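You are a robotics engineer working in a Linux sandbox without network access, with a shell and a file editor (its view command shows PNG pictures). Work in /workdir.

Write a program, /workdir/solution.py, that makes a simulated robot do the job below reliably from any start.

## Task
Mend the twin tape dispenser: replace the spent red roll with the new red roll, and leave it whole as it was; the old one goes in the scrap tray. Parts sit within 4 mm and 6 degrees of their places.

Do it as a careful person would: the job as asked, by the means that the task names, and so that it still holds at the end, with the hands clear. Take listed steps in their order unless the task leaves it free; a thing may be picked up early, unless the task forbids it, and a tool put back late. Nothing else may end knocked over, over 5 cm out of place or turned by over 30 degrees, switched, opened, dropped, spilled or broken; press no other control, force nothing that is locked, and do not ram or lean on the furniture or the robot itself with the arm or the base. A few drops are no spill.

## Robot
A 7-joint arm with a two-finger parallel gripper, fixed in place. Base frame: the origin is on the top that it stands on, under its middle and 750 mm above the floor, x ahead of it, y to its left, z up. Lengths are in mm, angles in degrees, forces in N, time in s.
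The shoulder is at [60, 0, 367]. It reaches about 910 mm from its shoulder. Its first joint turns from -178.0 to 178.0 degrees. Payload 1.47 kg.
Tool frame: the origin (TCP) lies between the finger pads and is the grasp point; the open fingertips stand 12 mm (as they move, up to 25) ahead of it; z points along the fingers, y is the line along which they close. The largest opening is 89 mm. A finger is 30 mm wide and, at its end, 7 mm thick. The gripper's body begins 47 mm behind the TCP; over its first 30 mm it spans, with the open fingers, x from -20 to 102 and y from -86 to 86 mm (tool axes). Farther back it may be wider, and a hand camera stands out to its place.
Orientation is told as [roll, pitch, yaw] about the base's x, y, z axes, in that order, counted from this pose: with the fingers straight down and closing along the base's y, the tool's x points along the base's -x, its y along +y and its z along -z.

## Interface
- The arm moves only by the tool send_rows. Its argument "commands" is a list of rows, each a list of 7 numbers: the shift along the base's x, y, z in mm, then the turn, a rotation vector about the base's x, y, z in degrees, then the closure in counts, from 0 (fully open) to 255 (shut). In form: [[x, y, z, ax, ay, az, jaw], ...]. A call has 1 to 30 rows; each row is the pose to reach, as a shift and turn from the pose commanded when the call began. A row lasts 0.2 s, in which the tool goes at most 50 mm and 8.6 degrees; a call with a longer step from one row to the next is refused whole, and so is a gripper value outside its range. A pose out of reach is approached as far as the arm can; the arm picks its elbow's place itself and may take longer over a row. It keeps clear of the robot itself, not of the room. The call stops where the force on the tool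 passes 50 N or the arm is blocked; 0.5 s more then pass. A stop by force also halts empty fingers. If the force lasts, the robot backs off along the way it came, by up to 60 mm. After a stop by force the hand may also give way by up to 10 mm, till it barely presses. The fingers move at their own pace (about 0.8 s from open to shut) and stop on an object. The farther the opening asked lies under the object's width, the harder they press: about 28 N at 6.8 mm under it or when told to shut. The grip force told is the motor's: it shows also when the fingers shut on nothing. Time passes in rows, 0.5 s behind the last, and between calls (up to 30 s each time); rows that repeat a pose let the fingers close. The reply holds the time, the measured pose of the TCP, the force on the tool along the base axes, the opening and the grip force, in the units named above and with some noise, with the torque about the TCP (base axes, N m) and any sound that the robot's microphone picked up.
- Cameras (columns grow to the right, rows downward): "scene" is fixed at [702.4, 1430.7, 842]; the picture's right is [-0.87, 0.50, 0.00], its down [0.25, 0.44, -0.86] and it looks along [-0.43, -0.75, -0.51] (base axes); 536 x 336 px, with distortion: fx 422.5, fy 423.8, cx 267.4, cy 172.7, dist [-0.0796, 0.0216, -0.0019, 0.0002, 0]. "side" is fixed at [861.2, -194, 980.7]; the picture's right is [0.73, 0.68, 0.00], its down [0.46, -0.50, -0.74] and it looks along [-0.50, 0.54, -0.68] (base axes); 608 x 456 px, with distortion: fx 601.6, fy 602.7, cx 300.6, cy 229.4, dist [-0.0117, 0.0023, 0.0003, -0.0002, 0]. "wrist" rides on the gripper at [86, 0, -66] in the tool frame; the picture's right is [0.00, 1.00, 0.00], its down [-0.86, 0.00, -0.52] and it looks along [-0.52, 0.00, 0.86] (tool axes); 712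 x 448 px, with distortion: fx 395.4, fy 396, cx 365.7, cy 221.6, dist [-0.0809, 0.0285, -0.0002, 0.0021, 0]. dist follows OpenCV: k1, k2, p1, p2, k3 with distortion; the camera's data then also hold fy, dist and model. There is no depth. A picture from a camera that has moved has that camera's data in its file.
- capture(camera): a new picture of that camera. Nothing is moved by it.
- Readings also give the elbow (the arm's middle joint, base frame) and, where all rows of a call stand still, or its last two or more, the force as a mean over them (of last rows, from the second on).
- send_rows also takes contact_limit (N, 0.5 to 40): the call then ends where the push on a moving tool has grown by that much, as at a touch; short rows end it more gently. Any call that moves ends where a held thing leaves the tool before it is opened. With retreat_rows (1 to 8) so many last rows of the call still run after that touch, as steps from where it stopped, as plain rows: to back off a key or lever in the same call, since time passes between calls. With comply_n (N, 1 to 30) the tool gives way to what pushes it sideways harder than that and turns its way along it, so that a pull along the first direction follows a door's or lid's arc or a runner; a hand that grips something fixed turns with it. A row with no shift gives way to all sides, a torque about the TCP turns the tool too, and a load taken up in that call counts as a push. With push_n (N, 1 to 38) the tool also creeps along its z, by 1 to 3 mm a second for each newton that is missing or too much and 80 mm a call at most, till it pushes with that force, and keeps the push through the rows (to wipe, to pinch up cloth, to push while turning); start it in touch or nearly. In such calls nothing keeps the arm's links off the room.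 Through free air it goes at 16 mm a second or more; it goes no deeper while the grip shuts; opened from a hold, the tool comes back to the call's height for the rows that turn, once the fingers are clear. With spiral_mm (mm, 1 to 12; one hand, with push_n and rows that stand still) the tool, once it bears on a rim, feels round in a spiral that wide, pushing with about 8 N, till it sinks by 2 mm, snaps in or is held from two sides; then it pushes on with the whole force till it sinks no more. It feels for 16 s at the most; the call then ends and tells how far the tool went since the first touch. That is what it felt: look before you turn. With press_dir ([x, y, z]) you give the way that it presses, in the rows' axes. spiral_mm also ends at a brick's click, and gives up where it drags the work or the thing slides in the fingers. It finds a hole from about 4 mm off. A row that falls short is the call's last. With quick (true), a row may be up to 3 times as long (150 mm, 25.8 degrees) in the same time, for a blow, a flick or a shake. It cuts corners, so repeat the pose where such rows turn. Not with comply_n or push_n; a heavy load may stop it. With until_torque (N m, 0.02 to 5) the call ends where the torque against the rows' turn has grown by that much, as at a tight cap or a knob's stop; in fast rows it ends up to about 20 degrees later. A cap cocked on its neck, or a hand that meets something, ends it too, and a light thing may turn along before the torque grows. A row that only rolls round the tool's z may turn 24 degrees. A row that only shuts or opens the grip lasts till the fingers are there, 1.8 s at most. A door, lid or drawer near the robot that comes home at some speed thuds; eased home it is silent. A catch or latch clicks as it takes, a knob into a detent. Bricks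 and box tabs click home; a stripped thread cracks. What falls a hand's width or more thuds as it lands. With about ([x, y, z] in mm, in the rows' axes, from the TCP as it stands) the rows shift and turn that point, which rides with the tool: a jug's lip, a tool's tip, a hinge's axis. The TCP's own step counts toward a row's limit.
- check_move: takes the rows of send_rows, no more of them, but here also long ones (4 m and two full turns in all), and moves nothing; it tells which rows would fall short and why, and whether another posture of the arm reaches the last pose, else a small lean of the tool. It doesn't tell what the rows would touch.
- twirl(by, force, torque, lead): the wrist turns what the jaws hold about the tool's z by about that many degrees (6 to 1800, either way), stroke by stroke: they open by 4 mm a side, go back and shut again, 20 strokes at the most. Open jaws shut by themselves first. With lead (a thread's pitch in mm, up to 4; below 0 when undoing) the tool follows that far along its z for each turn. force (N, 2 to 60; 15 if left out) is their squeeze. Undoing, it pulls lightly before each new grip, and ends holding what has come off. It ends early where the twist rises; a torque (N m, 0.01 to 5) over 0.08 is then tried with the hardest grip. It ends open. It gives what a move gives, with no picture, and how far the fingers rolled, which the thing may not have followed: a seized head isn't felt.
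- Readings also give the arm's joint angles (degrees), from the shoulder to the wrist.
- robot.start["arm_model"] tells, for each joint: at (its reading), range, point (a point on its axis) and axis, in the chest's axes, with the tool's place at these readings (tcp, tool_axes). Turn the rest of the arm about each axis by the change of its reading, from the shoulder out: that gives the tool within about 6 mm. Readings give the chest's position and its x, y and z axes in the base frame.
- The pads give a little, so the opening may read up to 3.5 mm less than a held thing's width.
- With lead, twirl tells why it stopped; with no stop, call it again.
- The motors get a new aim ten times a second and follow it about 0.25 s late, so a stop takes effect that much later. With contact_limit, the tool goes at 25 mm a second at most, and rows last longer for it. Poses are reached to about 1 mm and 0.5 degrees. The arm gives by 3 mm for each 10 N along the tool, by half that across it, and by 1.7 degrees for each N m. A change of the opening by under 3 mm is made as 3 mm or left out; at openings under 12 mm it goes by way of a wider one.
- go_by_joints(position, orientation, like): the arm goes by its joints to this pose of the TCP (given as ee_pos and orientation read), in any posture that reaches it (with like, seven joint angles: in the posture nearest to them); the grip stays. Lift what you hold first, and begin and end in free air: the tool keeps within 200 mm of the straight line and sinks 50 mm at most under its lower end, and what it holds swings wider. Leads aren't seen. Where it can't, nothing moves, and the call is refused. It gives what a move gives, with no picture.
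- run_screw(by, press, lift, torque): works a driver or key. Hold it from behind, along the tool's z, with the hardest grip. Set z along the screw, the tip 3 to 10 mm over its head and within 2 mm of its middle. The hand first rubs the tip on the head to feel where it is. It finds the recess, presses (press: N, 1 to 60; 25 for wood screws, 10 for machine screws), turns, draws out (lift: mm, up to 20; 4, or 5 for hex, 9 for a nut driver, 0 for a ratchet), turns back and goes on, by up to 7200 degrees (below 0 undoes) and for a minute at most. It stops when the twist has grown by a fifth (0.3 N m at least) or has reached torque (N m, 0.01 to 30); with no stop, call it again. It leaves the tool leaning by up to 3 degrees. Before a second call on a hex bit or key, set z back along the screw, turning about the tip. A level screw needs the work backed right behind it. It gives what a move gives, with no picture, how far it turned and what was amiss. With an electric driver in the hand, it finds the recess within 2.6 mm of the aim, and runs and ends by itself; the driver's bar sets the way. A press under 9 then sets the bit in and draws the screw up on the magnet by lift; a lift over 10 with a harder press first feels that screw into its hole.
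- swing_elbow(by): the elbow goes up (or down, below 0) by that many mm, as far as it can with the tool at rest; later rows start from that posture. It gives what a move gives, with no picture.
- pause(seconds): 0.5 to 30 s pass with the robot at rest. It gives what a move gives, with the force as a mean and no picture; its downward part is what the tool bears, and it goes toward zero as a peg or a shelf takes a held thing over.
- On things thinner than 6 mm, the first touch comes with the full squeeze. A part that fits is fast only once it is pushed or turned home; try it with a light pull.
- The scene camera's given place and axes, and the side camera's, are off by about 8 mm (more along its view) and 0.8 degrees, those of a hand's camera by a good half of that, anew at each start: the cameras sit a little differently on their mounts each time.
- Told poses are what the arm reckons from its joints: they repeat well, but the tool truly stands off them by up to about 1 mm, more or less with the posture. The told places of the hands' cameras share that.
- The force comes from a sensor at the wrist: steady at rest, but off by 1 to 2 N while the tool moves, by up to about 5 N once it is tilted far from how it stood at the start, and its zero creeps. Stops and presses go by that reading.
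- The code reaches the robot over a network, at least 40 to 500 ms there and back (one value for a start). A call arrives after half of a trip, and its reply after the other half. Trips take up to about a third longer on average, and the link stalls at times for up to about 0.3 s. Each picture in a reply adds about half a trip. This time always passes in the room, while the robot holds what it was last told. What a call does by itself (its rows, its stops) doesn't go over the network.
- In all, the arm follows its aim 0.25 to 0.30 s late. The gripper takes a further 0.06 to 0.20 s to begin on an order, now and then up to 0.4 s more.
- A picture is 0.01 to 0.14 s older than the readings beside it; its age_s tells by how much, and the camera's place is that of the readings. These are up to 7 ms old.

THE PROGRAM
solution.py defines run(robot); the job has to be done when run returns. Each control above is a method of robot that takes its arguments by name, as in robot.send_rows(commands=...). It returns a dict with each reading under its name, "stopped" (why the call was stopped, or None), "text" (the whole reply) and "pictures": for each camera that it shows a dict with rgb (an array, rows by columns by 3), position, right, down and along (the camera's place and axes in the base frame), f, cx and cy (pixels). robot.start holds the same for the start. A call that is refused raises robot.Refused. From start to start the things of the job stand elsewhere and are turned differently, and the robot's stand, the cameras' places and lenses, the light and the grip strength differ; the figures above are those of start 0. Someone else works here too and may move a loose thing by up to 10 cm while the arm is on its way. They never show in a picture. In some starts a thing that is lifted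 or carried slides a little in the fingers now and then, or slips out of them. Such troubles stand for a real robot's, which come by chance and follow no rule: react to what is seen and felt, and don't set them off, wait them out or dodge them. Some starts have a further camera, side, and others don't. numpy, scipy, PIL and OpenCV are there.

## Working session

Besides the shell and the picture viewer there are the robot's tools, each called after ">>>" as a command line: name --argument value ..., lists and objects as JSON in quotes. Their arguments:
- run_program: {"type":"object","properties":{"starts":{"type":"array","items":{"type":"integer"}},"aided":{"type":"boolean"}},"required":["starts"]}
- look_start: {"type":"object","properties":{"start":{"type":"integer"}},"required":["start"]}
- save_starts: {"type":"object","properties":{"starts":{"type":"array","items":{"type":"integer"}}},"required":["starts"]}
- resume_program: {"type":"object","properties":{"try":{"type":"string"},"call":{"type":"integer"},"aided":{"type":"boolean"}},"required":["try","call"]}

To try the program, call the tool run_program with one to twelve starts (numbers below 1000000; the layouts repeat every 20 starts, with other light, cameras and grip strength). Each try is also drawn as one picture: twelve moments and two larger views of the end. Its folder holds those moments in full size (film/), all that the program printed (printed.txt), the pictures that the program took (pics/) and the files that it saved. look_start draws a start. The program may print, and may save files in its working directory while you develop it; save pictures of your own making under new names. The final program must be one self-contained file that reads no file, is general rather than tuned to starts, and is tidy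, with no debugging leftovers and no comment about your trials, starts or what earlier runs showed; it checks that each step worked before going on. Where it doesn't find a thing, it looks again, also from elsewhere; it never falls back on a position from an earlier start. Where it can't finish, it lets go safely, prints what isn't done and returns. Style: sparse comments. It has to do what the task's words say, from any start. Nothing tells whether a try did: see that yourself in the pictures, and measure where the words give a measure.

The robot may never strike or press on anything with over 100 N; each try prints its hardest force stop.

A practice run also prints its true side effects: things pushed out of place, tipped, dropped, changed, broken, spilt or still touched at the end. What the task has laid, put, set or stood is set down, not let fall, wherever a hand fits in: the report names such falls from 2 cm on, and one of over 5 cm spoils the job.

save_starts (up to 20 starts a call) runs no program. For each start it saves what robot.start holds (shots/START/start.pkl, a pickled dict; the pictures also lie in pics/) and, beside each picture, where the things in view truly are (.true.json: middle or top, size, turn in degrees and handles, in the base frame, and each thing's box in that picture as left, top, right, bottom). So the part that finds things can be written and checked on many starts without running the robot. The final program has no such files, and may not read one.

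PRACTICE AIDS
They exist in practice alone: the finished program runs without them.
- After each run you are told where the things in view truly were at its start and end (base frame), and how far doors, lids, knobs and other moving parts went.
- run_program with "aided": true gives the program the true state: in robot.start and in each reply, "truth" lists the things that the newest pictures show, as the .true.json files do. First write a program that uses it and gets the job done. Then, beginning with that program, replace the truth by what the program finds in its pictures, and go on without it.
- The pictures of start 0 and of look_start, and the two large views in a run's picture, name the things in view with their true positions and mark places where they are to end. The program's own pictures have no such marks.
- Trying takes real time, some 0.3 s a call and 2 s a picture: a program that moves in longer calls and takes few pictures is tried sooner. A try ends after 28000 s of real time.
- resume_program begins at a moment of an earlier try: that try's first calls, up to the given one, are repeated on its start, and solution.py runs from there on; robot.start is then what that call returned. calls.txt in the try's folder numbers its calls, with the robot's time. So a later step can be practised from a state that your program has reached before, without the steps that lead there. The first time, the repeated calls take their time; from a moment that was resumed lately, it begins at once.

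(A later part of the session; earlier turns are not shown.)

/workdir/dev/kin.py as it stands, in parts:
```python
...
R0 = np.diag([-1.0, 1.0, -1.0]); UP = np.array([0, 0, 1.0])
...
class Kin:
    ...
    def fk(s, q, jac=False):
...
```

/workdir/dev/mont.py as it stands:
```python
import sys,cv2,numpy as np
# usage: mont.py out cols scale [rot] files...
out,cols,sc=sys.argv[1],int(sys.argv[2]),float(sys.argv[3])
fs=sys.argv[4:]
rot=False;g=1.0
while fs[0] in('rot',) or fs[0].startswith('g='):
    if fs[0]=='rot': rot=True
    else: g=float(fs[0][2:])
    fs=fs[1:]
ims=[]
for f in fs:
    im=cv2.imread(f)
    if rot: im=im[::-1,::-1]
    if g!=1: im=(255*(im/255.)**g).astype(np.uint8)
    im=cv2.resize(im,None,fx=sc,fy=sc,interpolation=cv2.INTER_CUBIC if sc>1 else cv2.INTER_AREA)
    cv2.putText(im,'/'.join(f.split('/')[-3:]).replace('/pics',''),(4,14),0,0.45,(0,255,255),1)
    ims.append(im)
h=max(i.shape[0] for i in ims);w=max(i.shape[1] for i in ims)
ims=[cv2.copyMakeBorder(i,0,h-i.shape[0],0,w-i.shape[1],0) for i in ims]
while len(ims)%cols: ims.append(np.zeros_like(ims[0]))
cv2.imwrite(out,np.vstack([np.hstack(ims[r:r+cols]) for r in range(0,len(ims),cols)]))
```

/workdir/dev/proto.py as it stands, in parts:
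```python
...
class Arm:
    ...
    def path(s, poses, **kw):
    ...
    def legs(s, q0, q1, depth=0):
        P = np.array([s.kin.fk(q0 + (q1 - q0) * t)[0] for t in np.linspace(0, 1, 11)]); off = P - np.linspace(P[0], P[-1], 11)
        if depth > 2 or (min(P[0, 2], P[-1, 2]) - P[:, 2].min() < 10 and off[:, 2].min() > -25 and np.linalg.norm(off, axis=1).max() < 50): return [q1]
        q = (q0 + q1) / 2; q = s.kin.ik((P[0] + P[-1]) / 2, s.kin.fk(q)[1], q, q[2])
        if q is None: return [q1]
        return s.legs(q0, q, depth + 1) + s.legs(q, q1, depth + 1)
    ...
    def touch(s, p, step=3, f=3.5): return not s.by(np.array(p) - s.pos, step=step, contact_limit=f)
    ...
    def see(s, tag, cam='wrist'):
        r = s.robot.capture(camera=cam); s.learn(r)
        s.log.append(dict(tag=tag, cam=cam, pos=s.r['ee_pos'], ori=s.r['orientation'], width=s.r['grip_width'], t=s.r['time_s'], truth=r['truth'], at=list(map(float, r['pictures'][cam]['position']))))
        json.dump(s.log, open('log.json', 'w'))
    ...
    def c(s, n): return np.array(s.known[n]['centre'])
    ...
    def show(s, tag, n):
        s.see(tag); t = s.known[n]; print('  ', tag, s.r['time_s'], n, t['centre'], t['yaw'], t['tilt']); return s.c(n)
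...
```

>>> run_program --starts '[0,8]' --aided true

```text
start 0: the program ran to its end; ended at 115 s after 91 calls; force stops 0; side effects: spent roll is still touched; picture: runs/014_start0/film.png
truly, at the start (base frame, mm): ribbed spool middle [180.0, 391.0, 54.0], turned 64.0 degrees; ribbed spool middle [180.0, 329.0, 54.0], turned 67.0 degrees; green roll middle [180.0, 391.0, 54.0], turned 64.0 degrees; spool clip middle [180.0, 391.0, 74.0], turned 90.0 degrees; red roll middle [240.0, 200.0, 20.0], turned 159.0 degrees; spool clip middle [180.0, 329.0, 74.0], turned 90.0 degrees; dust hood middle [179.0, 360.0, 77.0], turned 90.0 degrees; spent red roll middle [180.0, 329.0, 54.0], turned 67.0 degrees; scrap tray top [190.0, 522.0, 14.0], turned 90.0 degrees; twin tape dispenser middle [200.0, 360.0, 37.0], turned 90.0 degrees; tape work board middle [180.0, 380.0, 5.0], turned 90.0 degrees; scrap tray middle [190.0, 522.0, 24.0], turned 90.0 degrees
truly, at the end (base frame, mm): ribbed spool middle [179.0, 390.0, 54.0], turned 180.0 degrees; ribbed spool middle [210.0, 523.0, 117.0], turned -107.0 degrees; green roll middle [179.0, 390.0, 54.0], turned 180.0 degrees; spool clip middle [179.0, 390.0, 74.0], turned 91.0 degrees; red roll middle [240.0, 200.0, 20.0], turned 159.0 degrees; spool clip middle [103.0, 360.0, 27.0], turned 90.0 degrees; dust hood middle [140.0, 634.0, 35.0], turned -180.0 degrees; spent red roll middle [210.0, 523.0, 117.0], turned -107.0 degrees; scrap tray top [190.0, 522.0, 14.0], turned 90.0 degrees; scrap tray middle [190.0, 522.0, 24.0], turned 90.0 degrees; twin tape dispenser middle [199.0, 359.0, 37.0], turned 91.0 degrees; tape work board middle [180.0, 380.0, 5.0], turned 90.0 degrees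; blue cleaning cloth middle [163.0, 646.0, -147.0], its own corners [[306.0, 520.0, -147.0], [292.0, 780.0, -147.0], [29.0, 768.0, -147.0], [43.0, 509.0, -146.0]], 100% lying open; tape dispenser leaflet middle [-56.0, 699.0, 133.0], turned 89.0 degrees; full tape roll middle [-67.0, 343.0, 6.0], turned 90.0 degrees; top pedestal drawer middle [135.0, 645.0, -246.0], slid to 0.0 (shut 0.0, open 405.0)
truly, parts that move: top pedestal drawer slides from 0 (shut) to 405 (open) mm: 0 at the start, 0 to 0 on the way, 0 at the end
HOOD
   hood near 27.7 dust hood [179.0, 360.0, 77.0] 90.0 0
      closed 10.1 27.9 [-0.3  1.4  0.3]
   hood grip 31.9 in hand [-0.4  0.4 45.3] yaw 90.0 tilt 0 w 10.1 j [69.6, 7.9, 2.0, 148.1, -0.8, 23.8, 72.3]
       36.0 ['heard: pop'] [-1.1 -1.4 -1.3]
      pop after -8.8
   hood up 37.2 in hand [-0.6  0.1 44.7] yaw 90.0 tilt 0 w 10.1 j [68.8, -5.3, 2.9, 145.7, 0.4, 39.4, 71.4]
   hood low 42.2 in hand [-1.  -0.6 56.6] yaw -180.0 tilt 0 w 10.1 j [81.1, 50.3, 2.2, 82.2, -2.4, 47.4, -5.9]
   hood parked 46.6 dust hood [140.0, 634.0, 35.0] -180.0 0
CLIP
   clip far 52.1 spool clip [179.0, 328.0, 74.0] 91.0 0
   clip near 53.6 spool clip [179.0, 328.0, 74.0] 91.0 0
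      closed 18.0 27.7 [ 1.7 -0.3  0.1]
   clip grip 57.6 in hand [ 0.6 -0.7 28.4] yaw 91.0 tilt 0 w 18.0 j [66.1, 7.8, 3.5, 154.0, -1.5, 18.2, -19.2]
       59.9 ['heard: pop'] [0. 0. 0.]
      pop after -2.9
   clip up 61.1 in hand [-0.  -0.4 28.1] yaw 90.0 tilt 0 w 18.0 j [65.4, -4.1, 4.6, 153.4, 0.8, 30.6, -20.7]
      go [ 83.  -2.   0. 151.   0.  31.  -7.] [ 71.  -2.  12. 151.   1.  31.  -8.]
   clip low 64.0 in hand [-0.5 -0.4 28.4] yaw 90.0 tilt 0 w 18.0 j [72.7, 17.8, 8.1, 150.2, -11.2, 12.4, 1.3]
   clip parked 69.4 spool clip [102.0, 360.0, 27.0] 90.0 1
OLD
   old far 74.2 spent red roll [179.0, 328.0, 54.0] 180.0 90
   old near 76.2 spent red roll [179.0, 328.0, 54.0] 180.0 90
      closed 36.7 27.8 [0.8 0.1 2.6]
   old grip 81.0 in hand [ 0.   0.  22.8] yaw 40.0 tilt 90 w 36.7 j [61.2, 13.7, 7.3, 153.4, -7.2, 13.0, -15.0]
   old up 84.1 in hand [-0.4  0.1 23. ] yaw -99.0 tilt 90 w 36.7 j [58.5, -2.4, 11.7, 153.9, 1.4, 28.4, -21.3]
   old low 88.8 in hand [ 1.1 -0.4 23.5] yaw -4.0 tilt 90 w 36.7 j [75.0, 38.6, -1.1, 110.2, 1.0, 31.2, -106.6]
   old stands 93.7 spent red roll [210.0, 524.0, 32.0] -90.0 90
   old stands2 98.5 spent red roll [210.0, 524.0, 32.0] -90.0 90
   p1 near 103.3 spent red roll [210.0, 524.0, 32.0] -90.0 90
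      closed 36.7 28.2 [-0.1 -0.1  0.1]
   p1 up 110.3 in hand [-2.9 -0.  19.2] yaw -107.0 tilt 88 w 36.7 j [57.7, 44.7, 3.1, 88.8, 32.3, 70.8, 42.7]
FAILED refused it found no way there; nothing moved [57.7, 44.7, 3.1, 88.8, 32.3, 70.8, 42.7] [  61.   35.    0.  111.   64.   61. -141.]
ribbed spool [210.0, 523.0, 117.0] 88
spool clip [103.0, 360.0, 27.0] 0
dust hood [140.0, 634.0, 35.0] 0
red roll [240.0, 200.0, 20.0] 0
spent red roll [210.0, 523.0, 117.0] 88

start 8: the program ran to its end; ended at 118 s after 92 calls; force stops 0; side effects: spent roll is still touched; picture: runs/014_start8/film.png
truly, at the start (base frame, mm): ribbed spool middle [391.0, 20.0, 54.0], turned -25.0 degrees; ribbed spool middle [329.0, 20.0, 54.0], turned -24.0 degrees; green roll middle [391.0, 20.0, 54.0], turned -25.0 degrees; spool clip middle [391.0, 20.0, 74.0], turned 0.0 degrees; red roll middle [263.0, 123.0, 17.0], turned 114.0 degrees; spool clip middle [329.0, 20.0, 74.0], turned 0.0 degrees; dust hood middle [360.0, 21.0, 77.0], turned 0.0 degrees; spent red roll middle [329.0, 20.0, 54.0], turned -24.0 degrees; scrap tray top [522.0, 10.0, 14.0], turned 0.0 degrees; scrap tray middle [522.0, 10.0, 24.0], turned 0.0 degrees; twin tape dispenser middle [360.0, 0.0, 37.0], turned 0.0 degrees; tape work board middle [380.0, 20.0, 5.0], turned 0.0 degrees; tape dispenser leaflet middle [698.0, 255.0, 133.0], turned 5.0 degrees; full tape roll middle [343.0, 267.0, 6.0], turned 0.0 degrees
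truly, at the end (base frame, mm): ribbed spool middle [388.0, 20.0, 54.0], turned 90.0 degrees; ribbed spool middle [524.0, -11.0, 118.0], turned -178.0 degrees; green roll middle [388.0, 20.0, 54.0], turned 90.0 degrees; spool clip middle [388.0, 21.0, 74.0], turned 1.0 degrees; red roll middle [263.0, 122.0, 17.0], turned 114.0 degrees; spool clip middle [360.0, 97.0, 27.0], turned 0.0 degrees; dust hood middle [635.0, 59.0, 35.0], turned 90.0 degrees; spent red roll middle [524.0, -11.0, 118.0], turned -178.0 degrees; scrap tray top [522.0, 10.0, 14.0], turned 0.0 degrees; scrap tray middle [522.0, 10.0, 24.0], turned 0.0 degrees; twin tape dispenser middle [357.0, 0.0, 37.0], turned 1.0 degrees; tape work board middle [380.0, 20.0, 5.0], turned 0.0 degrees; blue cleaning cloth middle [646.0, 37.0, -147.0], its own corners [[520.0, -106.0, -147.0], [779.0, -92.0, -147.0], [768.0, 171.0, -147.0], [509.0, 156.0, -146.0]], 100% lying open; tape dispenser leaflet middle [698.0, 255.0, 133.0], turned 5.0 degrees; full tape roll middle [343.0, 267.0, 6.0], turned 0.0 degrees; top pedestal drawer middle [645.0, 65.0, -246.0], slid to 0.0 (shut 0.0, open 405.0)
truly, parts that move: top pedestal drawer slides from 0 (shut) to 405 (open) mm: 0 at the start, 0 to 0 on the way, 0 at the end
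 -28.   0. 148.  -0.  60.  86.] [ -4. -28.   1. 148.   0.  60.  86.]
HOOD
   hood near 30.9 dust hood [360.0, 21.0, 77.0] 0.0 0
      closed 10.1 28.3 [ 0.4 -0.4  0.3]
   hood grip 35.2 in hand [ 0.1  0.  45.5] yaw 0.0 tilt 0 w 10.1 j [0.4, -4.0, 3.9, 163.5, 0.9, 20.5, 93.4]
       38.6 ['heard: pop'] [-1.  -0.4 -0.4]
      pop after -8.4
   MOVED green roll [391.0, 20.0, 54.0] [389.0, 21.0, 54.0] 90.0
   MOVED twin tape dispenser [360.0, 0.0, 37.0] [358.0, 1.0, 37.0] 0.0
   hood up 39.8 in hand [ 0.3 -0.4 44.6] yaw 0.0 tilt 0 w 10.1 j [0.6, -21.3, 3.7, 160.6, 2.1, 40.6, 92.5]
   hood low 44.4 in hand [-0.4  1.  45.3] yaw 90.0 tilt 0 w 10.1 j [6.0, 39.8, 0.0, 101.6, -0.3, 38.5, 6.4]
   hood parked 50.1 dust hood [635.0, 59.0, 35.0] 90.0 0
CLIP
   clip far 55.2 spool clip [327.0, 20.0, 74.0] 0.0 0
   clip near 56.5 spool clip [327.0, 20.0, 74.0] 0.0 0
      closed 18.0 27.8 [-0.5  2.7  0.4]
   clip grip 61.0 in hand [-0.8  0.6 27.8] yaw 0.0 tilt 0 w 18.0 j [4.6, -3.3, -0.3, 169.5, -0.3, 13.9, 4.5]
       63.5 ['heard: pop'] [-0.1 -0.3 -0.2]
      pop after -6.6
   clip up 64.7 in hand [-0.7  0.6 27.2] yaw 0.0 tilt 0 w 18.0 j [4.5, -20.2, -0.2, 169.0, -0.5, 31.2, 4.7]
   clip low 67.9 in hand [-1.2  0.6 27.7] yaw 0.0 tilt 0 w 18.0 j [16.5, 12.6, 0.9, 159.5, -2.3, 7.9, 19.8]
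   clip parked 73.2 spool clip [360.0, 97.0, 27.0] 0.0 1
OLD
   old far 77.3 spent red roll [326.0, 20.0, 54.0] 90.0 90
   old near 78.7 spent red roll [326.0, 20.0, 54.0] 90.0 90
      closed 36.7 27.9 [-1.   0.1  3.4]
   old grip 84.1 in hand [-0.6  0.3 22.4] yaw 89.0 tilt 90 w 36.7 j [4.1, 4.7, 0.1, 169.0, -0.3, 6.3, 4.5]
   old up 87.2 in hand [-0.4 -0.  22.7] yaw 89.0 tilt 90 w 36.7 j [4.1, -17.9, 0.2, 169.6, 0.0, 28.2, 4.2]
   old low 92.2 in hand [-1.8  0.8 21.1] yaw -180.0 tilt 90 w 36.7 j [-2.2, 28.8, 0.8, 129.6, -0.7, 21.6, -90.6]
   old stands 97.1 spent red roll [524.0, -11.0, 32.0] 179.0 90
   old stands2 102.0 spent red roll [524.0, -11.0, 32.0] 179.0 90
   p1 near 106.9 spent red roll [524.0, -11.0, 32.0] 179.0 90
      closed 36.7 27.7 [ 0.1 -1.6 -1. ]
   p1 up 113.4 in hand [-3.3  0.2 18.3] yaw -178.0 tilt 90 w 36.7 j [-18.2, 27.4, 0.8, 119.0, 44.5, 56.4, 39.4]
FAILED refused it found no way there; nothing moved [-18.2, 27.4, 0.8, 119.0, 44.5, 56.4, 39.4] [ -14.   21.    0.  135.   82.   51. -149.]
ribbed spool [524.0, -11.0, 118.0] 90
spool clip [360.0, 97.0, 27.0] 0
dust hood [635.0, 59.0, 35.0] 0
red roll [263.0, 122.0, 17.0] 16
spent red roll [524.0, -11.0, 118.0] 90
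```

```bash
cd /workdir && tail -7 runs/014_start0/calls.txt; python3 - <<'E'
s=open('/workdir/dev/kin.py').read()+'''
def run(robot):
    np.set_printoptions(suppress=True,precision=0,linewidth=200)
    st=dict(robot.start); print(st.keys())
    import pickle
    K=Kin(pickle.loads(%r))
    def go(q,like=True):
        p,R=K.fk(np.array(q,float))
        try: r=robot.go_by_joints(position=list(p),orientation=list(Rot.from_matrix(R@R0).as_euler('xyz',degrees=True)),**(dict(like=list(map(float,q))) if like else {}))
        except robot.Refused as e: print('refused',p,q,e); return False
        print(r['time_s'],p,r['ee_pos'],q,r['joint angles'],r['stopped']); return True
    q0=np.array(st['joint angles']); q1=np.array([61,35,0,111,64,61,-141.])
    for t in np.linspace(0,1,11): print(K.fk(q0+(q1-q0)*t)[0])
    for t in (1,.9,.8,.7,.6,.5,.4,.3,.2):
        if go(q0+(q1-q0)*t): break
    for u in np.arange(t+.1,1.01,.1): go(q0+(q1-q0)*u)
    go(q1,False)
'''
import pickle
d=pickle.load(open('/workdir/shots/0/start.pkl','rb'))
open('/workdir/solution.py','w').write(s%pickle.dumps({k:d[k] for k in('arm_model','chest axes','chest position')}))
E
```

```text
84 109.0 s send_rows
85 110.3 s send_rows
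86 110.6 s capture
87 111.2 s capture
88 114.0 s pause
89 114.2 s capture
90 114.6 s captureTraceback (most recent call last):
  File "<stdin>", line 21, in <module>
ValueError: unsupported format character ' ' (0x20) at index 519
```

```bash
cd /workdir && python3 - <<'E'
s=open('/workdir/dev/kin.py').read()+'''
def run(robot):
    np.set_printoptions(suppress=True,precision=0,linewidth=200)
    st=dict(robot.start); print(st.keys())
    K=Kin(@@)
    def go(q,like=True):
        p,R=K.fk(np.array(q,float))
        try: r=robot.go_by_joints(position=list(p),orientation=list(Rot.from_matrix(R@R0).as_euler('xyz',degrees=True)),**(dict(like=list(map(float,q))) if like else {}))
        except robot.Refused as e: print('refused',p,q,e); return False
        print(r['time_s'],p,r['ee_pos'],q,r['joint angles'],r['stopped']); return True
    q0=np.array(st['joint angles']); q1=np.array([61,35,0,111,64,61,-141.])
    for t in np.linspace(0,1,11): print(K.fk(q0+(q1-q0)*t)[0])
    for t in (1,.9,.8,.7,.6,.5,.4,.3,.2):
        if go(q0+(q1-q0)*t): break
    for u in np.arange(t+.1,1.01,.1): go(q0+(q1-q0)*u)
    go(q1,False)
'''
import pickle
d=pickle.load(open('/workdir/shots/0/start.pkl','rb'))
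open('/workdir/solution.py','w').write(s.replace('@@',repr({k:d[k] for k in('arm_model','chest axes','chest position')})))
E
```

```text
(no output)
```

>>> resume_program --try "014_start0" --call 85 --aided true

```text
start 0: the program ran to its end; ended at 117 s after 4 calls; force stops 0; side effects: spent roll is still touched; picture: runs/015_start0/film.png
truly, at the start (base frame, mm): ribbed spool middle [180.0, 391.0, 54.0], turned 64.0 degrees; ribbed spool middle [180.0, 329.0, 54.0], turned 67.0 degrees; green roll middle [180.0, 391.0, 54.0], turned 64.0 degrees; spool clip middle [180.0, 391.0, 74.0], turned 90.0 degrees; red roll middle [240.0, 200.0, 20.0], turned 159.0 degrees; spool clip middle [180.0, 329.0, 74.0], turned 90.0 degrees; dust hood middle [179.0, 360.0, 77.0], turned 90.0 degrees; spent red roll middle [180.0, 329.0, 54.0], turned 67.0 degrees; scrap tray top [190.0, 522.0, 14.0], turned 90.0 degrees; twin tape dispenser middle [200.0, 360.0, 37.0], turned 90.0 degrees; tape work board middle [180.0, 380.0, 5.0], turned 90.0 degrees; scrap tray middle [190.0, 522.0, 24.0], turned 90.0 degrees
truly, at the end (base frame, mm): ribbed spool middle [179.0, 390.0, 54.0], turned 180.0 degrees; ribbed spool middle [152.0, 526.0, 124.0], turned 148.0 degrees; green roll middle [179.0, 390.0, 54.0], turned 180.0 degrees; spool clip middle [179.0, 390.0, 74.0], turned 91.0 degrees; red roll middle [240.0, 200.0, 20.0], turned 159.0 degrees; spool clip middle [103.0, 360.0, 27.0], turned 90.0 degrees; dust hood middle [140.0, 634.0, 35.0], turned -180.0 degrees; spent red roll middle [152.0, 526.0, 124.0], turned 148.0 degrees; scrap tray top [190.0, 522.0, 14.0], turned 90.0 degrees; scrap tray middle [190.0, 522.0, 24.0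], turned 90.0 degrees; tape work board middle [180.0, 380.0, 5.0], turned 90.0 degrees; twin tape dispenser middle [199.0, 359.0, 37.0], turned 91.0 degrees; tape dispenser leaflet middle [-56.0, 699.0, 133.0], turned 89.0 degrees; blue cleaning cloth middle [163.0, 646.0, -147.0], its own corners [[306.0, 520.0, -147.0], [292.0, 780.0, -147.0], [29.0, 768.0, -147.0], [43.0, 509.0, -146.0]], 100% lying open; full tape roll middle [-67.0, 343.0, 6.0], turned 90.0 degrees; tape dispenser middle [16.0, 174.0, 22.0], turned 91.0 degrees
truly, parts that move: top pedestal drawer slides from 0 (shut) to 405 (open) mm: 0 at the start, 0 to 0 on the way, 0 at the end
dict_keys(['stopped', 'text', 'time_s', 'ee_pos', 'orientation', 'ft_force', 'torque', 'grip_width', 'grasp_force', 'joint angles', 'elbow', "joints allow a turn about the tool's z of", 'chest position', 'chest axes', 'truth', 'pictures', 'arm_model'])
[224. 523. 131.]
[215. 524. 132.]
[207. 525. 133.]
[199. 525. 134.]
[192. 526. 135.]
[186. 526. 136.]
[180. 525. 137.]
[175. 525. 137.]
[171. 524. 138.]
[167. 522. 138.]
[164. 520. 138.]
refused [164. 520. 138.] [  61.   35.    0.  111.   64.   61. -141.] it found no way there; nothing moved
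114.8 [167. 522. 138.] [167.7, 522.9, 138.3] [  61.   36.    0.  109.   61.   62. -123.] [58.0, 36.1, 3.5, 108.7, 59.0, 60.7, -121.5] None
116.2 [164. 520. 138.] [164.5, 520.7, 138.3] [  61.   35.    0.  111.   64.   61. -141.] [58.3, 35.0, 3.2, 111.1, 62.4, 59.5, -140.3] None
117.2 [164. 520. 138.] [164.2, 520.8, 138.0] [  61.   35.    0.  111.   64.   61. -141.] [56.0, 35.1, 5.9, 111.2, 61.1, 58.5, -139.7] None
```

```bash
cd /workdir && python3 - <<'E'
s=open('dev/proto.py').read()
s=s.replace("if depth > 2 or (min(","if depth > 2 or (np.abs(q1 - q0).max() < 140 and min(")
open('dev/proto.py','w').write(s)
E
cp dev/proto.py solution.py
```

```text
(no output)
```

>>> run_program --starts '[0,8]' --aided true

```text
start 0: the program ran to its end; ended at 185 s after 148 calls; force stops 1, the hardest at 50 N; side effects: red lane spool is still touched; picture: runs/016_start0/film.png
truly, at the start (base frame, mm): ribbed spool middle [180.0, 391.0, 54.0], turned 64.0 degrees; ribbed spool middle [180.0, 329.0, 54.0], turned 67.0 degrees; green roll middle [180.0, 391.0, 54.0], turned 64.0 degrees; spool clip middle [180.0, 391.0, 74.0], turned 90.0 degrees; red roll middle [240.0, 200.0, 20.0], turned 159.0 degrees; spool clip middle [180.0, 329.0, 74.0], turned 90.0 degrees; dust hood middle [179.0, 360.0, 77.0], turned 90.0 degrees; spent red roll middle [180.0, 329.0, 54.0], turned 67.0 degrees; scrap tray top [190.0, 522.0, 14.0], turned 90.0 degrees; twin tape dispenser middle [200.0, 360.0, 37.0], turned 90.0 degrees; tape work board middle [180.0, 380.0, 5.0], turned 90.0 degrees; scrap tray middle [190.0, 522.0, 24.0], turned 90.0 degrees
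truly, at the end (base frame, mm): ribbed spool middle [180.0, 391.0, 54.0], turned 178.0 degrees; ribbed spool middle [177.0, 327.0, 74.0], turned 160.0 degrees; green roll middle [180.0, 391.0, 54.0], turned 178.0 degrees; spool clip middle [180.0, 391.0, 74.0], turned 90.0 degrees; red roll middle [177.0, 327.0, 74.0], turned 159.0 degrees; spool clip middle [110.0, 359.0, 19.0], turned 97.0 degrees; dust hood middle [140.0, 635.0, 35.0], turned -180.0 degrees; spent red roll middle [152.0, 522.0, 24.0], turned 161.0 degrees; scrap tray top [190.0, 522.0, 14.0], turned 90.0 degrees; twin tape dispenser middle [200.0, 360.0, 37.0], turned 90.0 degrees; tape work board middle [180.0, 380.0, 5.0], turned 90.0 degrees; scrap tray middle [190.0, 522.0, 24.0], turned 90.0 degrees; tape dispenser middle [16.0, 174.0, 22.0], turned 91.0 degrees; tape spool middle [1.0, 174.0, 33.0], turned 118.0 degrees; nearly used-up tape roll middle [1.0, 171.0, 33.0], turned 106.0 degrees; full tape roll middle [-67.0, 343.0, 6.0], turned 90.0 degrees
truly, parts that move: top pedestal drawer slides from 0 (shut) to 405 (open) mm: 0 at the start, 0 to 0 on the way, 0 at the end
  38.  74.] [ 75.  31.  -1. 111.   1.  38.  73.]
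   old stands2 97.3 spent red roll [210.0, 521.0, 32.0] 90.0 90
   p1 near 101.8 spent red roll [210.0, 521.0, 32.0] 90.0 90
      closed 36.7 27.8 [0.2 0.1 0. ]
   p1 up 108.2 in hand [-2.3  0.3 18.7] yaw 90.0 tilt 90 w 36.7 j [57.8, 44.0, 3.0, 90.0, 32.4, 70.2, 42.5]
      go [ 58.  40.   2. 100.  47.  66. -50.] [ 56.  40.   4. 100.  46.  66. -49.]
      go [  61.   35.    0.  111.   64.   61. -141.] [  58.   35.    3.  112.   62.   60. -140.]
   p2 low 115.3 in hand [-3.  -1.9 19. ] yaw 161.0 tilt 180 w 36.7 j [56.8, 46.1, 5.2, 106.9, 64.1, 55.7, -146.4]
       118.1 ['heard: pop'] [-0.5 -0.1 -0.2]
   p2 popped 119.6 in hand [-1.9  0.  18.2] yaw 161.0 tilt 180 w 36.7 j [57.7, 48.9, 4.2, 105.5, 65.2, 55.5, -147.9]
   spool stands 122.9 ribbed spool [152.0, 522.0, 38.0] 160.0 178
NEW
   new far 128.8 red roll [240.0, 200.0, 20.0] 159.0 0
   new near 130.5 red roll [240.0, 200.0, 20.0] 159.0 0
      closed 54.0 27.9 [ 0.5 -0.2  0.5]
   new up 137.3 in hand [ 0.4 -0.2 17.2] yaw 159.0 tilt 0 w 54.0 j [45.3, -17.8, 3.3, 169.3, 2.4, 28.5, -43.6]
   new low 140.2 in hand [-0.5 -0.7 16.5] yaw 159.0 tilt 0 w 54.0 j [66.7, 7.6, 3.3, 154.6, -1.1, 17.8, -18.9]
   new lies 145.3 red roll [177.0, 325.0, 74.0] 159.0 0
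SPOOL
   spool far 149.1 ribbed spool [152.0, 522.0, 38.0] 160.0 178
   spool near 150.6 ribbed spool [152.0, 522.0, 38.0] 160.0 178
      closed 29.9 28.2 [ 0.6 -0.2  0.4]
   spool up 157.8 in hand [ 2.3  0.1 34.9] yaw 160.0 tilt 178 w 29.9 j [77.8, 24.5, 2.4, 114.4, -1.3, 41.1, -8.9]
   spool over 160.1 in hand [ 1.3  0.5 35.3] yaw 160.0 tilt 178 w 29.9 j [68.8, -4.6, 1.2, 154.1, 0.4, 30.4, -20.2]
   spool low 161.5 in hand [ 1.7  0.7 34.8] yaw 160.0 tilt 178 w 29.9 j [68.7, -2.2, 1.4, 154.7, 0.3, 27.6, -20.0]
   spool in 166.6 in hand [ 1.5  0.1 35.2] yaw 160.0 tilt 178 w 29.9 j [68.4, 5.6, 1.7, 154.8, -0.2, 19.6, -19.7]
   spool sits 170.4 ribbed spool [177.0, 326.0, 75.0] 160.0 180
       180.9 ['heard: snap', 'stopped in row 1: the force on the tool passed its limit at 50 N (the readings are from after the stop); the commanded pose is now the measured one'] [ 0.4 -0.9  2.1]
FAILED stopped in row 1: the force on the tool passed its limit at 50 N (the readings are from after the stop); the commanded pose is now the measured one
ribbed spool [177.0, 327.0, 74.0] 180
spool clip [110.0, 359.0, 19.0] 90
dust hood [140.0, 635.0, 35.0] 0
red roll [177.0, 327.0, 74.0] 0
spent red roll [152.0, 522.0, 24.0] 180

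start 8: the program ran to its end; ended at 198 s after 148 calls; force stops 1, the hardest at 52 N; side effects: red lane spool is still touched; picture: runs/016_start8/film.png
truly, at the start (base frame, mm): ribbed spool middle [391.0, 20.0, 54.0], turned -25.0 degrees; ribbed spool middle [329.0, 20.0, 54.0], turned -24.0 degrees; green roll middle [391.0, 20.0, 54.0], turned -25.0 degrees; spool clip middle [391.0, 20.0, 74.0], turned 0.0 degrees; red roll middle [263.0, 123.0, 17.0], turned 114.0 degrees; spool clip middle [329.0, 20.0, 74.0], turned 0.0 degrees; dust hood middle [360.0, 21.0, 77.0], turned 0.0 degrees; spent red roll middle [329.0, 20.0, 54.0], turned -24.0 degrees; scrap tray top [522.0, 10.0, 14.0], turned 0.0 degrees; scrap tray middle [522.0, 10.0, 24.0], turned 0.0 degrees; twin tape dispenser middle [360.0, 0.0, 37.0], turned 0.0 degrees; tape work board middle [380.0, 20.0, 5.0], turned 0.0 degrees; tape dispenser leaflet middle [698.0, 255.0, 133.0], turned 5.0 degrees; full tape roll middle [343.0, 267.0, 6.0], turned 0.0 degrees
truly, at the end (base frame, mm): ribbed spool middle [391.0, 20.0, 54.0], turned 90.0 degrees; ribbed spool middle [333.0, 23.0, 74.0], turned 62.0 degrees; green roll middle [391.0, 20.0, 54.0], turned 90.0 degrees; spool clip middle [391.0, 20.0, 74.0], turned 0.0 degrees; red roll middle [333.0, 23.0, 74.0], turned -155.0 degrees; spool clip middle [361.0, 97.0, 27.0], turned 0.0 degrees; dust hood middle [635.0, 59.0, 35.0], turned 90.0 degrees; spent red roll middle [521.0, 47.0, 24.0], turned 60.0 degrees; scrap tray top [522.0, 10.0, 14.0], turned 0.0 degrees; twin tape dispenser middle [360.0, 0.0, 37.0], turned 0.0 degrees; tape work board middle [380.0, 20.0, 5.0], turned 0.0 degrees; scrap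 tray middle [522.0, 10.0, 24.0], turned 0.0 degrees; tape dispenser middle [174.0, 184.0, 22.0], turned 1.0 degrees; tape spool middle [174.0, 198.0, 33.0], turned 28.0 degrees; nearly used-up tape roll middle [171.0, 198.0, 33.0], turned 16.0 degrees; full tape roll middle [343.0, 267.0, 6.0], turned 0.0 degrees
truly, parts that move: top pedestal drawer slides from 0 (shut) to 405 (open) mm: 0 at the start, 0 to 0 on the way, 0 at the end
, -12.0, 32.0] -180.0 90
      closed 36.7 28.1 [-0.2 -1.8 -1. ]
   p1 up 115.5 in hand [-3.3  0.1 19. ] yaw 180.0 tilt 90 w 36.7 j [-18.0, 27.6, 0.4, 118.7, 44.6, 56.5, 39.4]
      go [-17.  25.   0. 126.  62.  54. -55.] [-18.  25.   1. 126.  62.  54. -55.]
      go [ -14.   21.    0.  135.   82.   51. -149.] [ -14.   21.    0.  134.   82.   52. -149.]
   p2 low 122.9 in hand [-3.2  0.4 18.5] yaw 60.0 tilt 180 w 36.7 j [-15.0, 35.3, 1.3, 128.9, 88.0, 50.2, -159.7]
       125.4 ['heard: pop'] [ 0.3 -2.3 -2. ]
   p2 popped 127.2 in hand [-3.6  0.8 18.3] yaw 60.0 tilt 180 w 36.7 j [-15.1, 38.3, 1.5, 127.5, 89.3, 50.0, -161.7]
   spool stands 130.4 ribbed spool [521.0, 47.0, 38.0] 60.0 175
NEW
      go [ -0.  -0.  -1. 149.  34.  48. -16.] [ -1.  -0.  -0. 149.  34.  48. -16.]
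      go [ 31. -30.   0. 175.  -0.  35. 121.] [ 32. -30.  -1. 174.  -0.  35. 121.]
   new far 141.0 red roll [263.0, 123.0, 17.0] 114.0 16
   new near 142.8 red roll [263.0, 123.0, 17.0] 114.0 16
      closed 54.0 27.5 [ 0.4 -0.1  0.8]
   new up 149.7 in hand [ 0.9 -0.9 17.3] yaw 114.0 tilt 16 w 54.0 j [33.3, -24.9, -2.7, 175.4, -2.5, 29.5, 122.9]
   new low 154.7 in hand [ 1.4  0.6 17.5] yaw -156.0 tilt 16 w 54.0 j [5.2, -3.7, -0.3, 170.1, 0.2, 13.6, 4.8]
   new lies 159.0 red roll [331.0, 23.0, 74.0] -155.0 0
SPOOL
   spool far 162.5 ribbed spool [521.0, 47.0, 38.0] 60.0 175
   spool near 164.1 ribbed spool [521.0, 47.0, 38.0] 60.0 175
      closed 30.1 27.9 [-0.7  0.   0. ]
   spool up 171.6 in hand [ 1.1  0.2 35.4] yaw 60.0 tilt 175 w 30.1 j [5.4, 14.3, 0.4, 130.0, 0.0, 35.7, 5.9]
   spool over 173.8 in hand [ 0.2  0.1 35.5] yaw 60.0 tilt 175 w 30.1 j [4.8, -19.1, 0.1, 168.4, 0.2, 30.7, 4.8]
   spool low 175.2 in hand [ 0.6  0.4 35.8] yaw 60.0 tilt 175 w 30.1 j [4.8, -16.2, 0.1, 168.8, 0.2, 27.3, 4.8]
   spool in 180.0 in hand [ 0.  -0.  36.1] yaw 60.0 tilt 176 w 29.5 j [4.8, -6.9, 0.1, 169.1, 0.2, 17.7, 4.7]
   spool sits 184.2 ribbed spool [331.0, 23.0, 75.0] 62.0 180
       193.8 ['heard: snap', 'stopped in row 1: the force on the tool passed its limit at 52 N (the readings are from after the stop); the commanded pose is now the measured one'] [-1.  -0.4  3. ]
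FAILED stopped in row 1: the force on the tool passed its limit at 52 N (the readings are from after the stop); the commanded pose is now the measured one
ribbed spool [333.0, 23.0, 74.0] 180
spool clip [361.0, 97.0, 27.0] 0
dust hood [635.0, 59.0, 35.0] 0
red roll [333.0, 23.0, 74.0] 0
spent red roll [521.0, 47.0, 24.0] 180
```

```bash
cd /workdir && python3 - <<'E'
import json
L=json.load(open('runs/016_start0/log.json'))
for i,e in enumerate(L):
    for t in e['truth']:
        if t['name']=='spool clip' and t['centre'][2]<60: print(i,e['tag'],e['t'],t['centre'],t['yaw'],t['tilt'])
E
grep -n "clip" runs/016_start0/printed.txt; ls runs/016_start0/pics | head -60 | tr '\n' ' '; tail -22 runs/016_start0/calls.txt
```

```text
17 clip low 64.2 [102.0, 360.0, 38.0] 90.0 0
18 clip parked 69.3 [110.0, 359.0, 19.0] 97.0 90
19 old far 73.2 [110.0, 359.0, 19.0] 97.0 90
20 old near 74.5 [110.0, 359.0, 19.0] 97.0 90
21 old grip 79.3 [110.0, 359.0, 19.0] 97.0 90
22 old up 82.3 [110.0, 359.0, 19.0] 97.0 90
23 tray 85.3 [110.0, 359.0, 19.0] 97.0 90
24 old low 87.0 [110.0, 359.0, 19.0] 97.0 90
25 old stands 91.6 [110.0, 359.0, 19.0] 97.0 90
26 old stands2 97.3 [110.0, 359.0, 19.0] 97.0 90
27 p1 near 101.8 [110.0, 359.0, 19.0] 97.0 90
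28 p1 up 108.2 [110.0, 359.0, 19.0] 97.0 90
29 p2 low 115.3 [110.0, 359.0, 19.0] 97.0 90
30 p2 popped 119.6 [110.0, 359.0, 19.0] 97.0 90
31 spool stands 122.9 [110.0, 359.0, 19.0] 97.0 90
32 new far 128.8 [110.0, 359.0, 19.0] 97.0 90
33 new near 130.5 [110.0, 359.0, 19.0] 97.0 90
34 new up 137.3 [110.0, 359.0, 19.0] 97.0 90
35 new low 140.2 [110.0, 359.0, 19.0] 97.0 90
36 new lies 145.3 [110.0, 359.0, 19.0] 97.0 90
37 spool far 149.1 [110.0, 359.0, 19.0] 97.0 90
38 spool near 150.6 [110.0, 359.0, 19.0] 97.0 90
39 spool up 157.8 [110.0, 359.0, 19.0] 97.0 90
40 spool over 160.1 [110.0, 359.0, 19.0] 97.0 90
41 spool low 161.5 [110.0, 359.0, 19.0] 97.0 90
42 spool in 166.6 [110.0, 359.0, 19.0] 97.0 90
43 spool sits 170.4 [110.0, 359.0, 19.0] 97.0 90
44 fail 180.9 [110.0, 359.0, 19.0] 97.0 90
45 fail2 180.9 [110.0, 359.0, 19.0] 97.0 90
46 fail3 180.9 [110.0, 359.0, 19.0] 97.0 90
13:   clip far 52.2 spool clip [180.0, 329.0, 74.0] 90.0 0
14:   clip near 53.6 spool clip [180.0, 329.0, 74.0] 90.0 0
16:   clip grip 57.6 in hand [ 0.2  0.  27.8] yaw 90.0 tilt 0 w 18.0 j [65.8, 8.1, 3.9, 153.7, -2.4, 18.3, -18.0]
19:   clip up 61.1 in hand [ 0.   0.2 27.5] yaw 90.0 tilt 0 w 18.0 j [65.1, -3.7, 5.1, 153.1, 0.3, 30.6, -20.0]
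21:   clip low 64.2 in hand [ 0.2 -0.6 27.4] yaw 90.0 tilt 0 w 18.0 j [72.6, 17.8, 8.2, 150.1, -11.9, 12.5, 2.1]
22:   clip parked 69.3 spool clip [110.0, 359.0, 19.0] 97.0 90
62:spool clip [110.0, 359.0, 19.0] 90
000_scene.json 000_scene.png 000_side.json 000_side.png 000_wrist.json 000_wrist.png 002_scene.json 002_scene.png 006_wrist.json 006_wrist.png 008_wrist.json 008_wrist.png 010_wrist.json 010_wrist.png 013_wrist.json 013_wrist.png 016_wrist.json 016_wrist.png 018_wrist.json 018_wrist.png 021_wrist.json 021_wrist.png 023_wrist.json 023_wrist.png 026_wrist.json 026_wrist.png 030_wrist.json 030_wrist.png 036_wrist.json 036_wrist.png 040_wrist.json 040_wrist.png 045_wrist.json 045_wrist.png 050_wrist.json 050_wrist.png 052_wrist.json 052_wrist.png 056_wrist.json 056_wrist.png 060_wrist.json 060_wrist.png 064_wrist.json 064_wrist.png 069_wrist.json 069_wrist.png 074_wrist.json 074_wrist.png 076_wrist.json 076_wrist.png 080_wrist.json 080_wrist.png 083_wrist.json 083_wrist.png 086_wrist.json 086_wrist.png 088_wrist.json 088_wrist.png 093_wrist.json 093_wrist.png 127 160.4 s capture
128 161.5 s send_rows
129 161.9 s capture
130 166.6 s send_rows
131 166.8 s capture
132 168.1 s send_rows
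133 169.1 s send_rows
134 170.4 s send_rows
135 170.7 s capture
136 171.8 s send_rows
137 174.0 s send_rows
138 175.0 s send_rows
139 176.0 s send_rows
140 176.9 s send_rows
141 177.9 s send_rows
142 178.8 s send_rows
143 179.8 s send_rows
144 180.9 s send_rows
145 181.1 s capture
146 184.0 s pause
147 184.2 s capture
148 184.5 s capture
```

```bash
cd /workdir && python3 dev/mont.py /tmp/m.png 2 1 rot g=0.7 runs/016_start0/pics/{052,060,064,069}_wrist.png runs/016_start8/pics/0{6[0-9],70}_wrist.png
```

```text
[ WARN:0@0.188] global loadsave.cpp:275 findDecoder imread_('runs/016_start8/pics/070_wrist.png'): can't open/read file: check file path/integrity
Traceback (most recent call last):
  File "/workdir/dev/mont.py", line 13, in <module>
    if rot: im=im[::-1,::-1]
               ~~^^^^^^^^^^^
TypeError: 'NoneType' object is not subscriptable
```

View /tmp/m.png

```text
The path /tmp/m.png does not exist. Please provide a valid path.
```

```bash
cd /workdir && cat > dev/data.py <<'E'
import json,glob,os,numpy as np,cv2
def load(f):
    j=json.load(open(f[:-4]+'.json')); j['rgb']=cv2.imread(f)[:,:,::-1].copy(); j['file']=f; return j
def entries(run):
    run=run if os.path.isdir(run) else '/workdir/runs/'+run
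    L=json.load(open(run+'/log.json')); fs=[f for f in sorted(glob.glob(run+'/pics/*.png')) if not os.path.basename(f).startswith('000')]
    k=0
    for e in L:
        while k<len(fs):
            f=fs[k]; k+=1
            if f.endswith(e['cam']+'.png') and np.abs(np.array(json.load(open(f[:-4]+'.json'))['position'])-e['at']).max()<0.11: e['file']=f; break
    return L
E
cat > dev/tags.py <<'E'
import sys,subprocess; sys.path.insert(0,'/workdir/dev')
from data import *
# tags.py cols scale gamma run,run tag,tag
cols,sc,g,runs,tags=sys.argv[1:6]; fs=[]
for r in runs.split(','):
    L=entries(r)
    for t in tags.split(','): fs+=[e['file'] for e in L if e['tag']==t][:1]
subprocess.run(['python3','/workdir/dev/mont.py','/tmp/m.png',cols,sc,'rot','g='+g]+fs)
E
python3 dev/tags.py 2 1 0.7 016_start0,016_start8 "clip near,clip low,clip parked"
```

```text
(no output)
```

View /tmp/m.png

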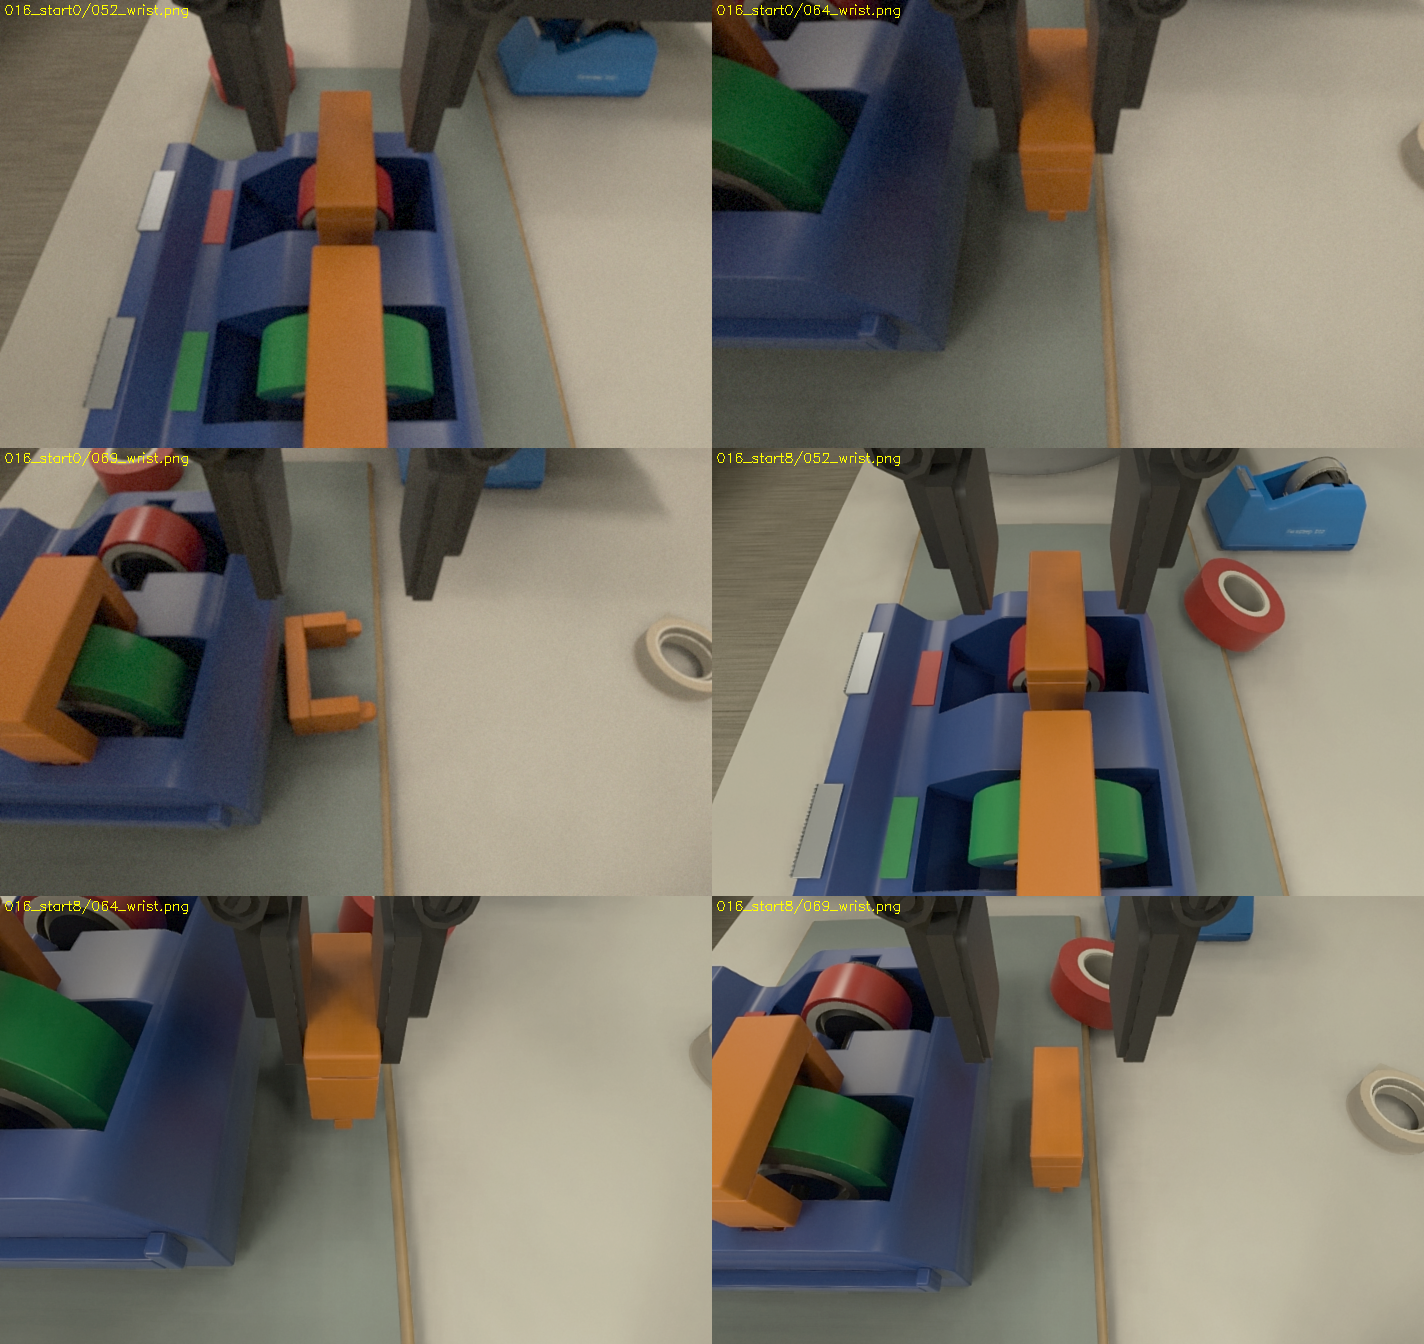

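```bash
cd /workdir && python3 - <<'E'
s=open('dev/proto.py').read()
s=s[:s.index('def run(robot)')]+'''
def run(robot):
    a=Arm(robot); a.jaw=int(255*(1-9/88.9)); a.see('x'); c=a.c('ribbed spool'); print(a.pos,a.width,c)
    a.touch(c+UP*30,2); print(a.pos,a.force)
    for k in range(24):
        a.path([(a.p-UP*0.8,a.R)]*3); print(a.pos,a.force,a.r['torque'],a.width,a.r.get('mean force'))
        if k%3==0: a.show('s','ribbed spool')
        if 'heard' in a.r['text'] or a.force[2]>42: break
    a.show('s','ribbed spool')
'''
open('solution.py','w').write(s)
E
```

```text
(no output)
```

>>> resume_program --try "016_start0" --call 136 --aided true

```text
start 0: the program crashed; ended at 172 s after 1 calls; force stops 0; side effects: none; picture: runs/017_start0/film.png
truly, at the start (base frame, mm): ribbed spool middle [180.0, 391.0, 54.0], turned 64.0 degrees; ribbed spool middle [180.0, 329.0, 54.0], turned 67.0 degrees; green roll middle [180.0, 391.0, 54.0], turned 64.0 degrees; spool clip middle [180.0, 391.0, 74.0], turned 90.0 degrees; red roll middle [240.0, 200.0, 20.0], turned 159.0 degrees; spool clip middle [180.0, 329.0, 74.0], turned 90.0 degrees; dust hood middle [179.0, 360.0, 77.0], turned 90.0 degrees; spent red roll middle [180.0, 329.0, 54.0], turned 67.0 degrees; scrap tray top [190.0, 522.0, 14.0], turned 90.0 degrees; twin tape dispenser middle [200.0, 360.0, 37.0], turned 90.0 degrees; tape work board middle [180.0, 380.0, 5.0], turned 90.0 degrees; scrap tray middle [190.0, 522.0, 24.0], turned 90.0 degrees
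truly, at the end (base frame, mm): ribbed spool middle [180.0, 391.0, 54.0], turned 178.0 degrees; ribbed spool middle [177.0, 326.0, 75.0], turned 160.0 degrees; green roll middle [180.0, 391.0, 54.0], turned 178.0 degrees; spool clip middle [180.0, 391.0, 74.0], turned 90.0 degrees; red roll middle [177.0, 326.0, 74.0], turned 159.0 degrees; spool clip middle [110.0, 359.0, 19.0], turned 97.0 degrees; dust hood middle [140.0, 635.0, 35.0], turned -180.0 degrees; spent red roll middle [152.0, 522.0, 24.0], turned 161.0 degrees; scrap tray top [190.0, 522.0, 14.0], turned 90.0 degrees; twin tape dispenser middle [200.0, 360.0, 37.0], turned 90.0 degrees; tape work board middle [180.0, 380.0, 5.0], turned 90.0 degrees; scrap tray middle [190.0, 522.0, 24.0], turned 90.0 degrees; tape dispenser middle [16.0, 174.0, 22.0], turned 91.0 degrees; tape spool middle [1.0, 174.0, 33.0], turned 118.0 degrees; nearly used-up tape roll middle [1.0, 171.0, 33.0], turned 106.0 degrees; full tape roll middle [-67.0, 343.0, 6.0], turned 90.0 degrees
truly, parts that move: top pedestal drawer slides from 0 (shut) to 405 (open) mm: 0 at the start, 0 to 0 on the way, 0 at the end
Traceback (most recent call last):
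  File "solution.py", line 140, in run
    a=Arm(robot); a.jaw=int(255*(1-9/88.9)); a.see('x'); c=a.c('ribbed spool'); print(a.pos,a.width,c)
                                                           ~~~^^^^^^^^^^^^^^^^
  File "solution.py", line 121, in c
    def c(s, n): return np.array(s.known[n]['centre'])
                                 ~~~~~~~^^^
KeyError: 'ribbed spool'
```

```bash
cd /workdir && sed -i "s/a=Arm(robot); a.jaw=int/a=Arm(robot); a.known['green roll']=dict(centre=[180,391,54]); a.jaw=int/" solution.py
```

```text
(no output)
```

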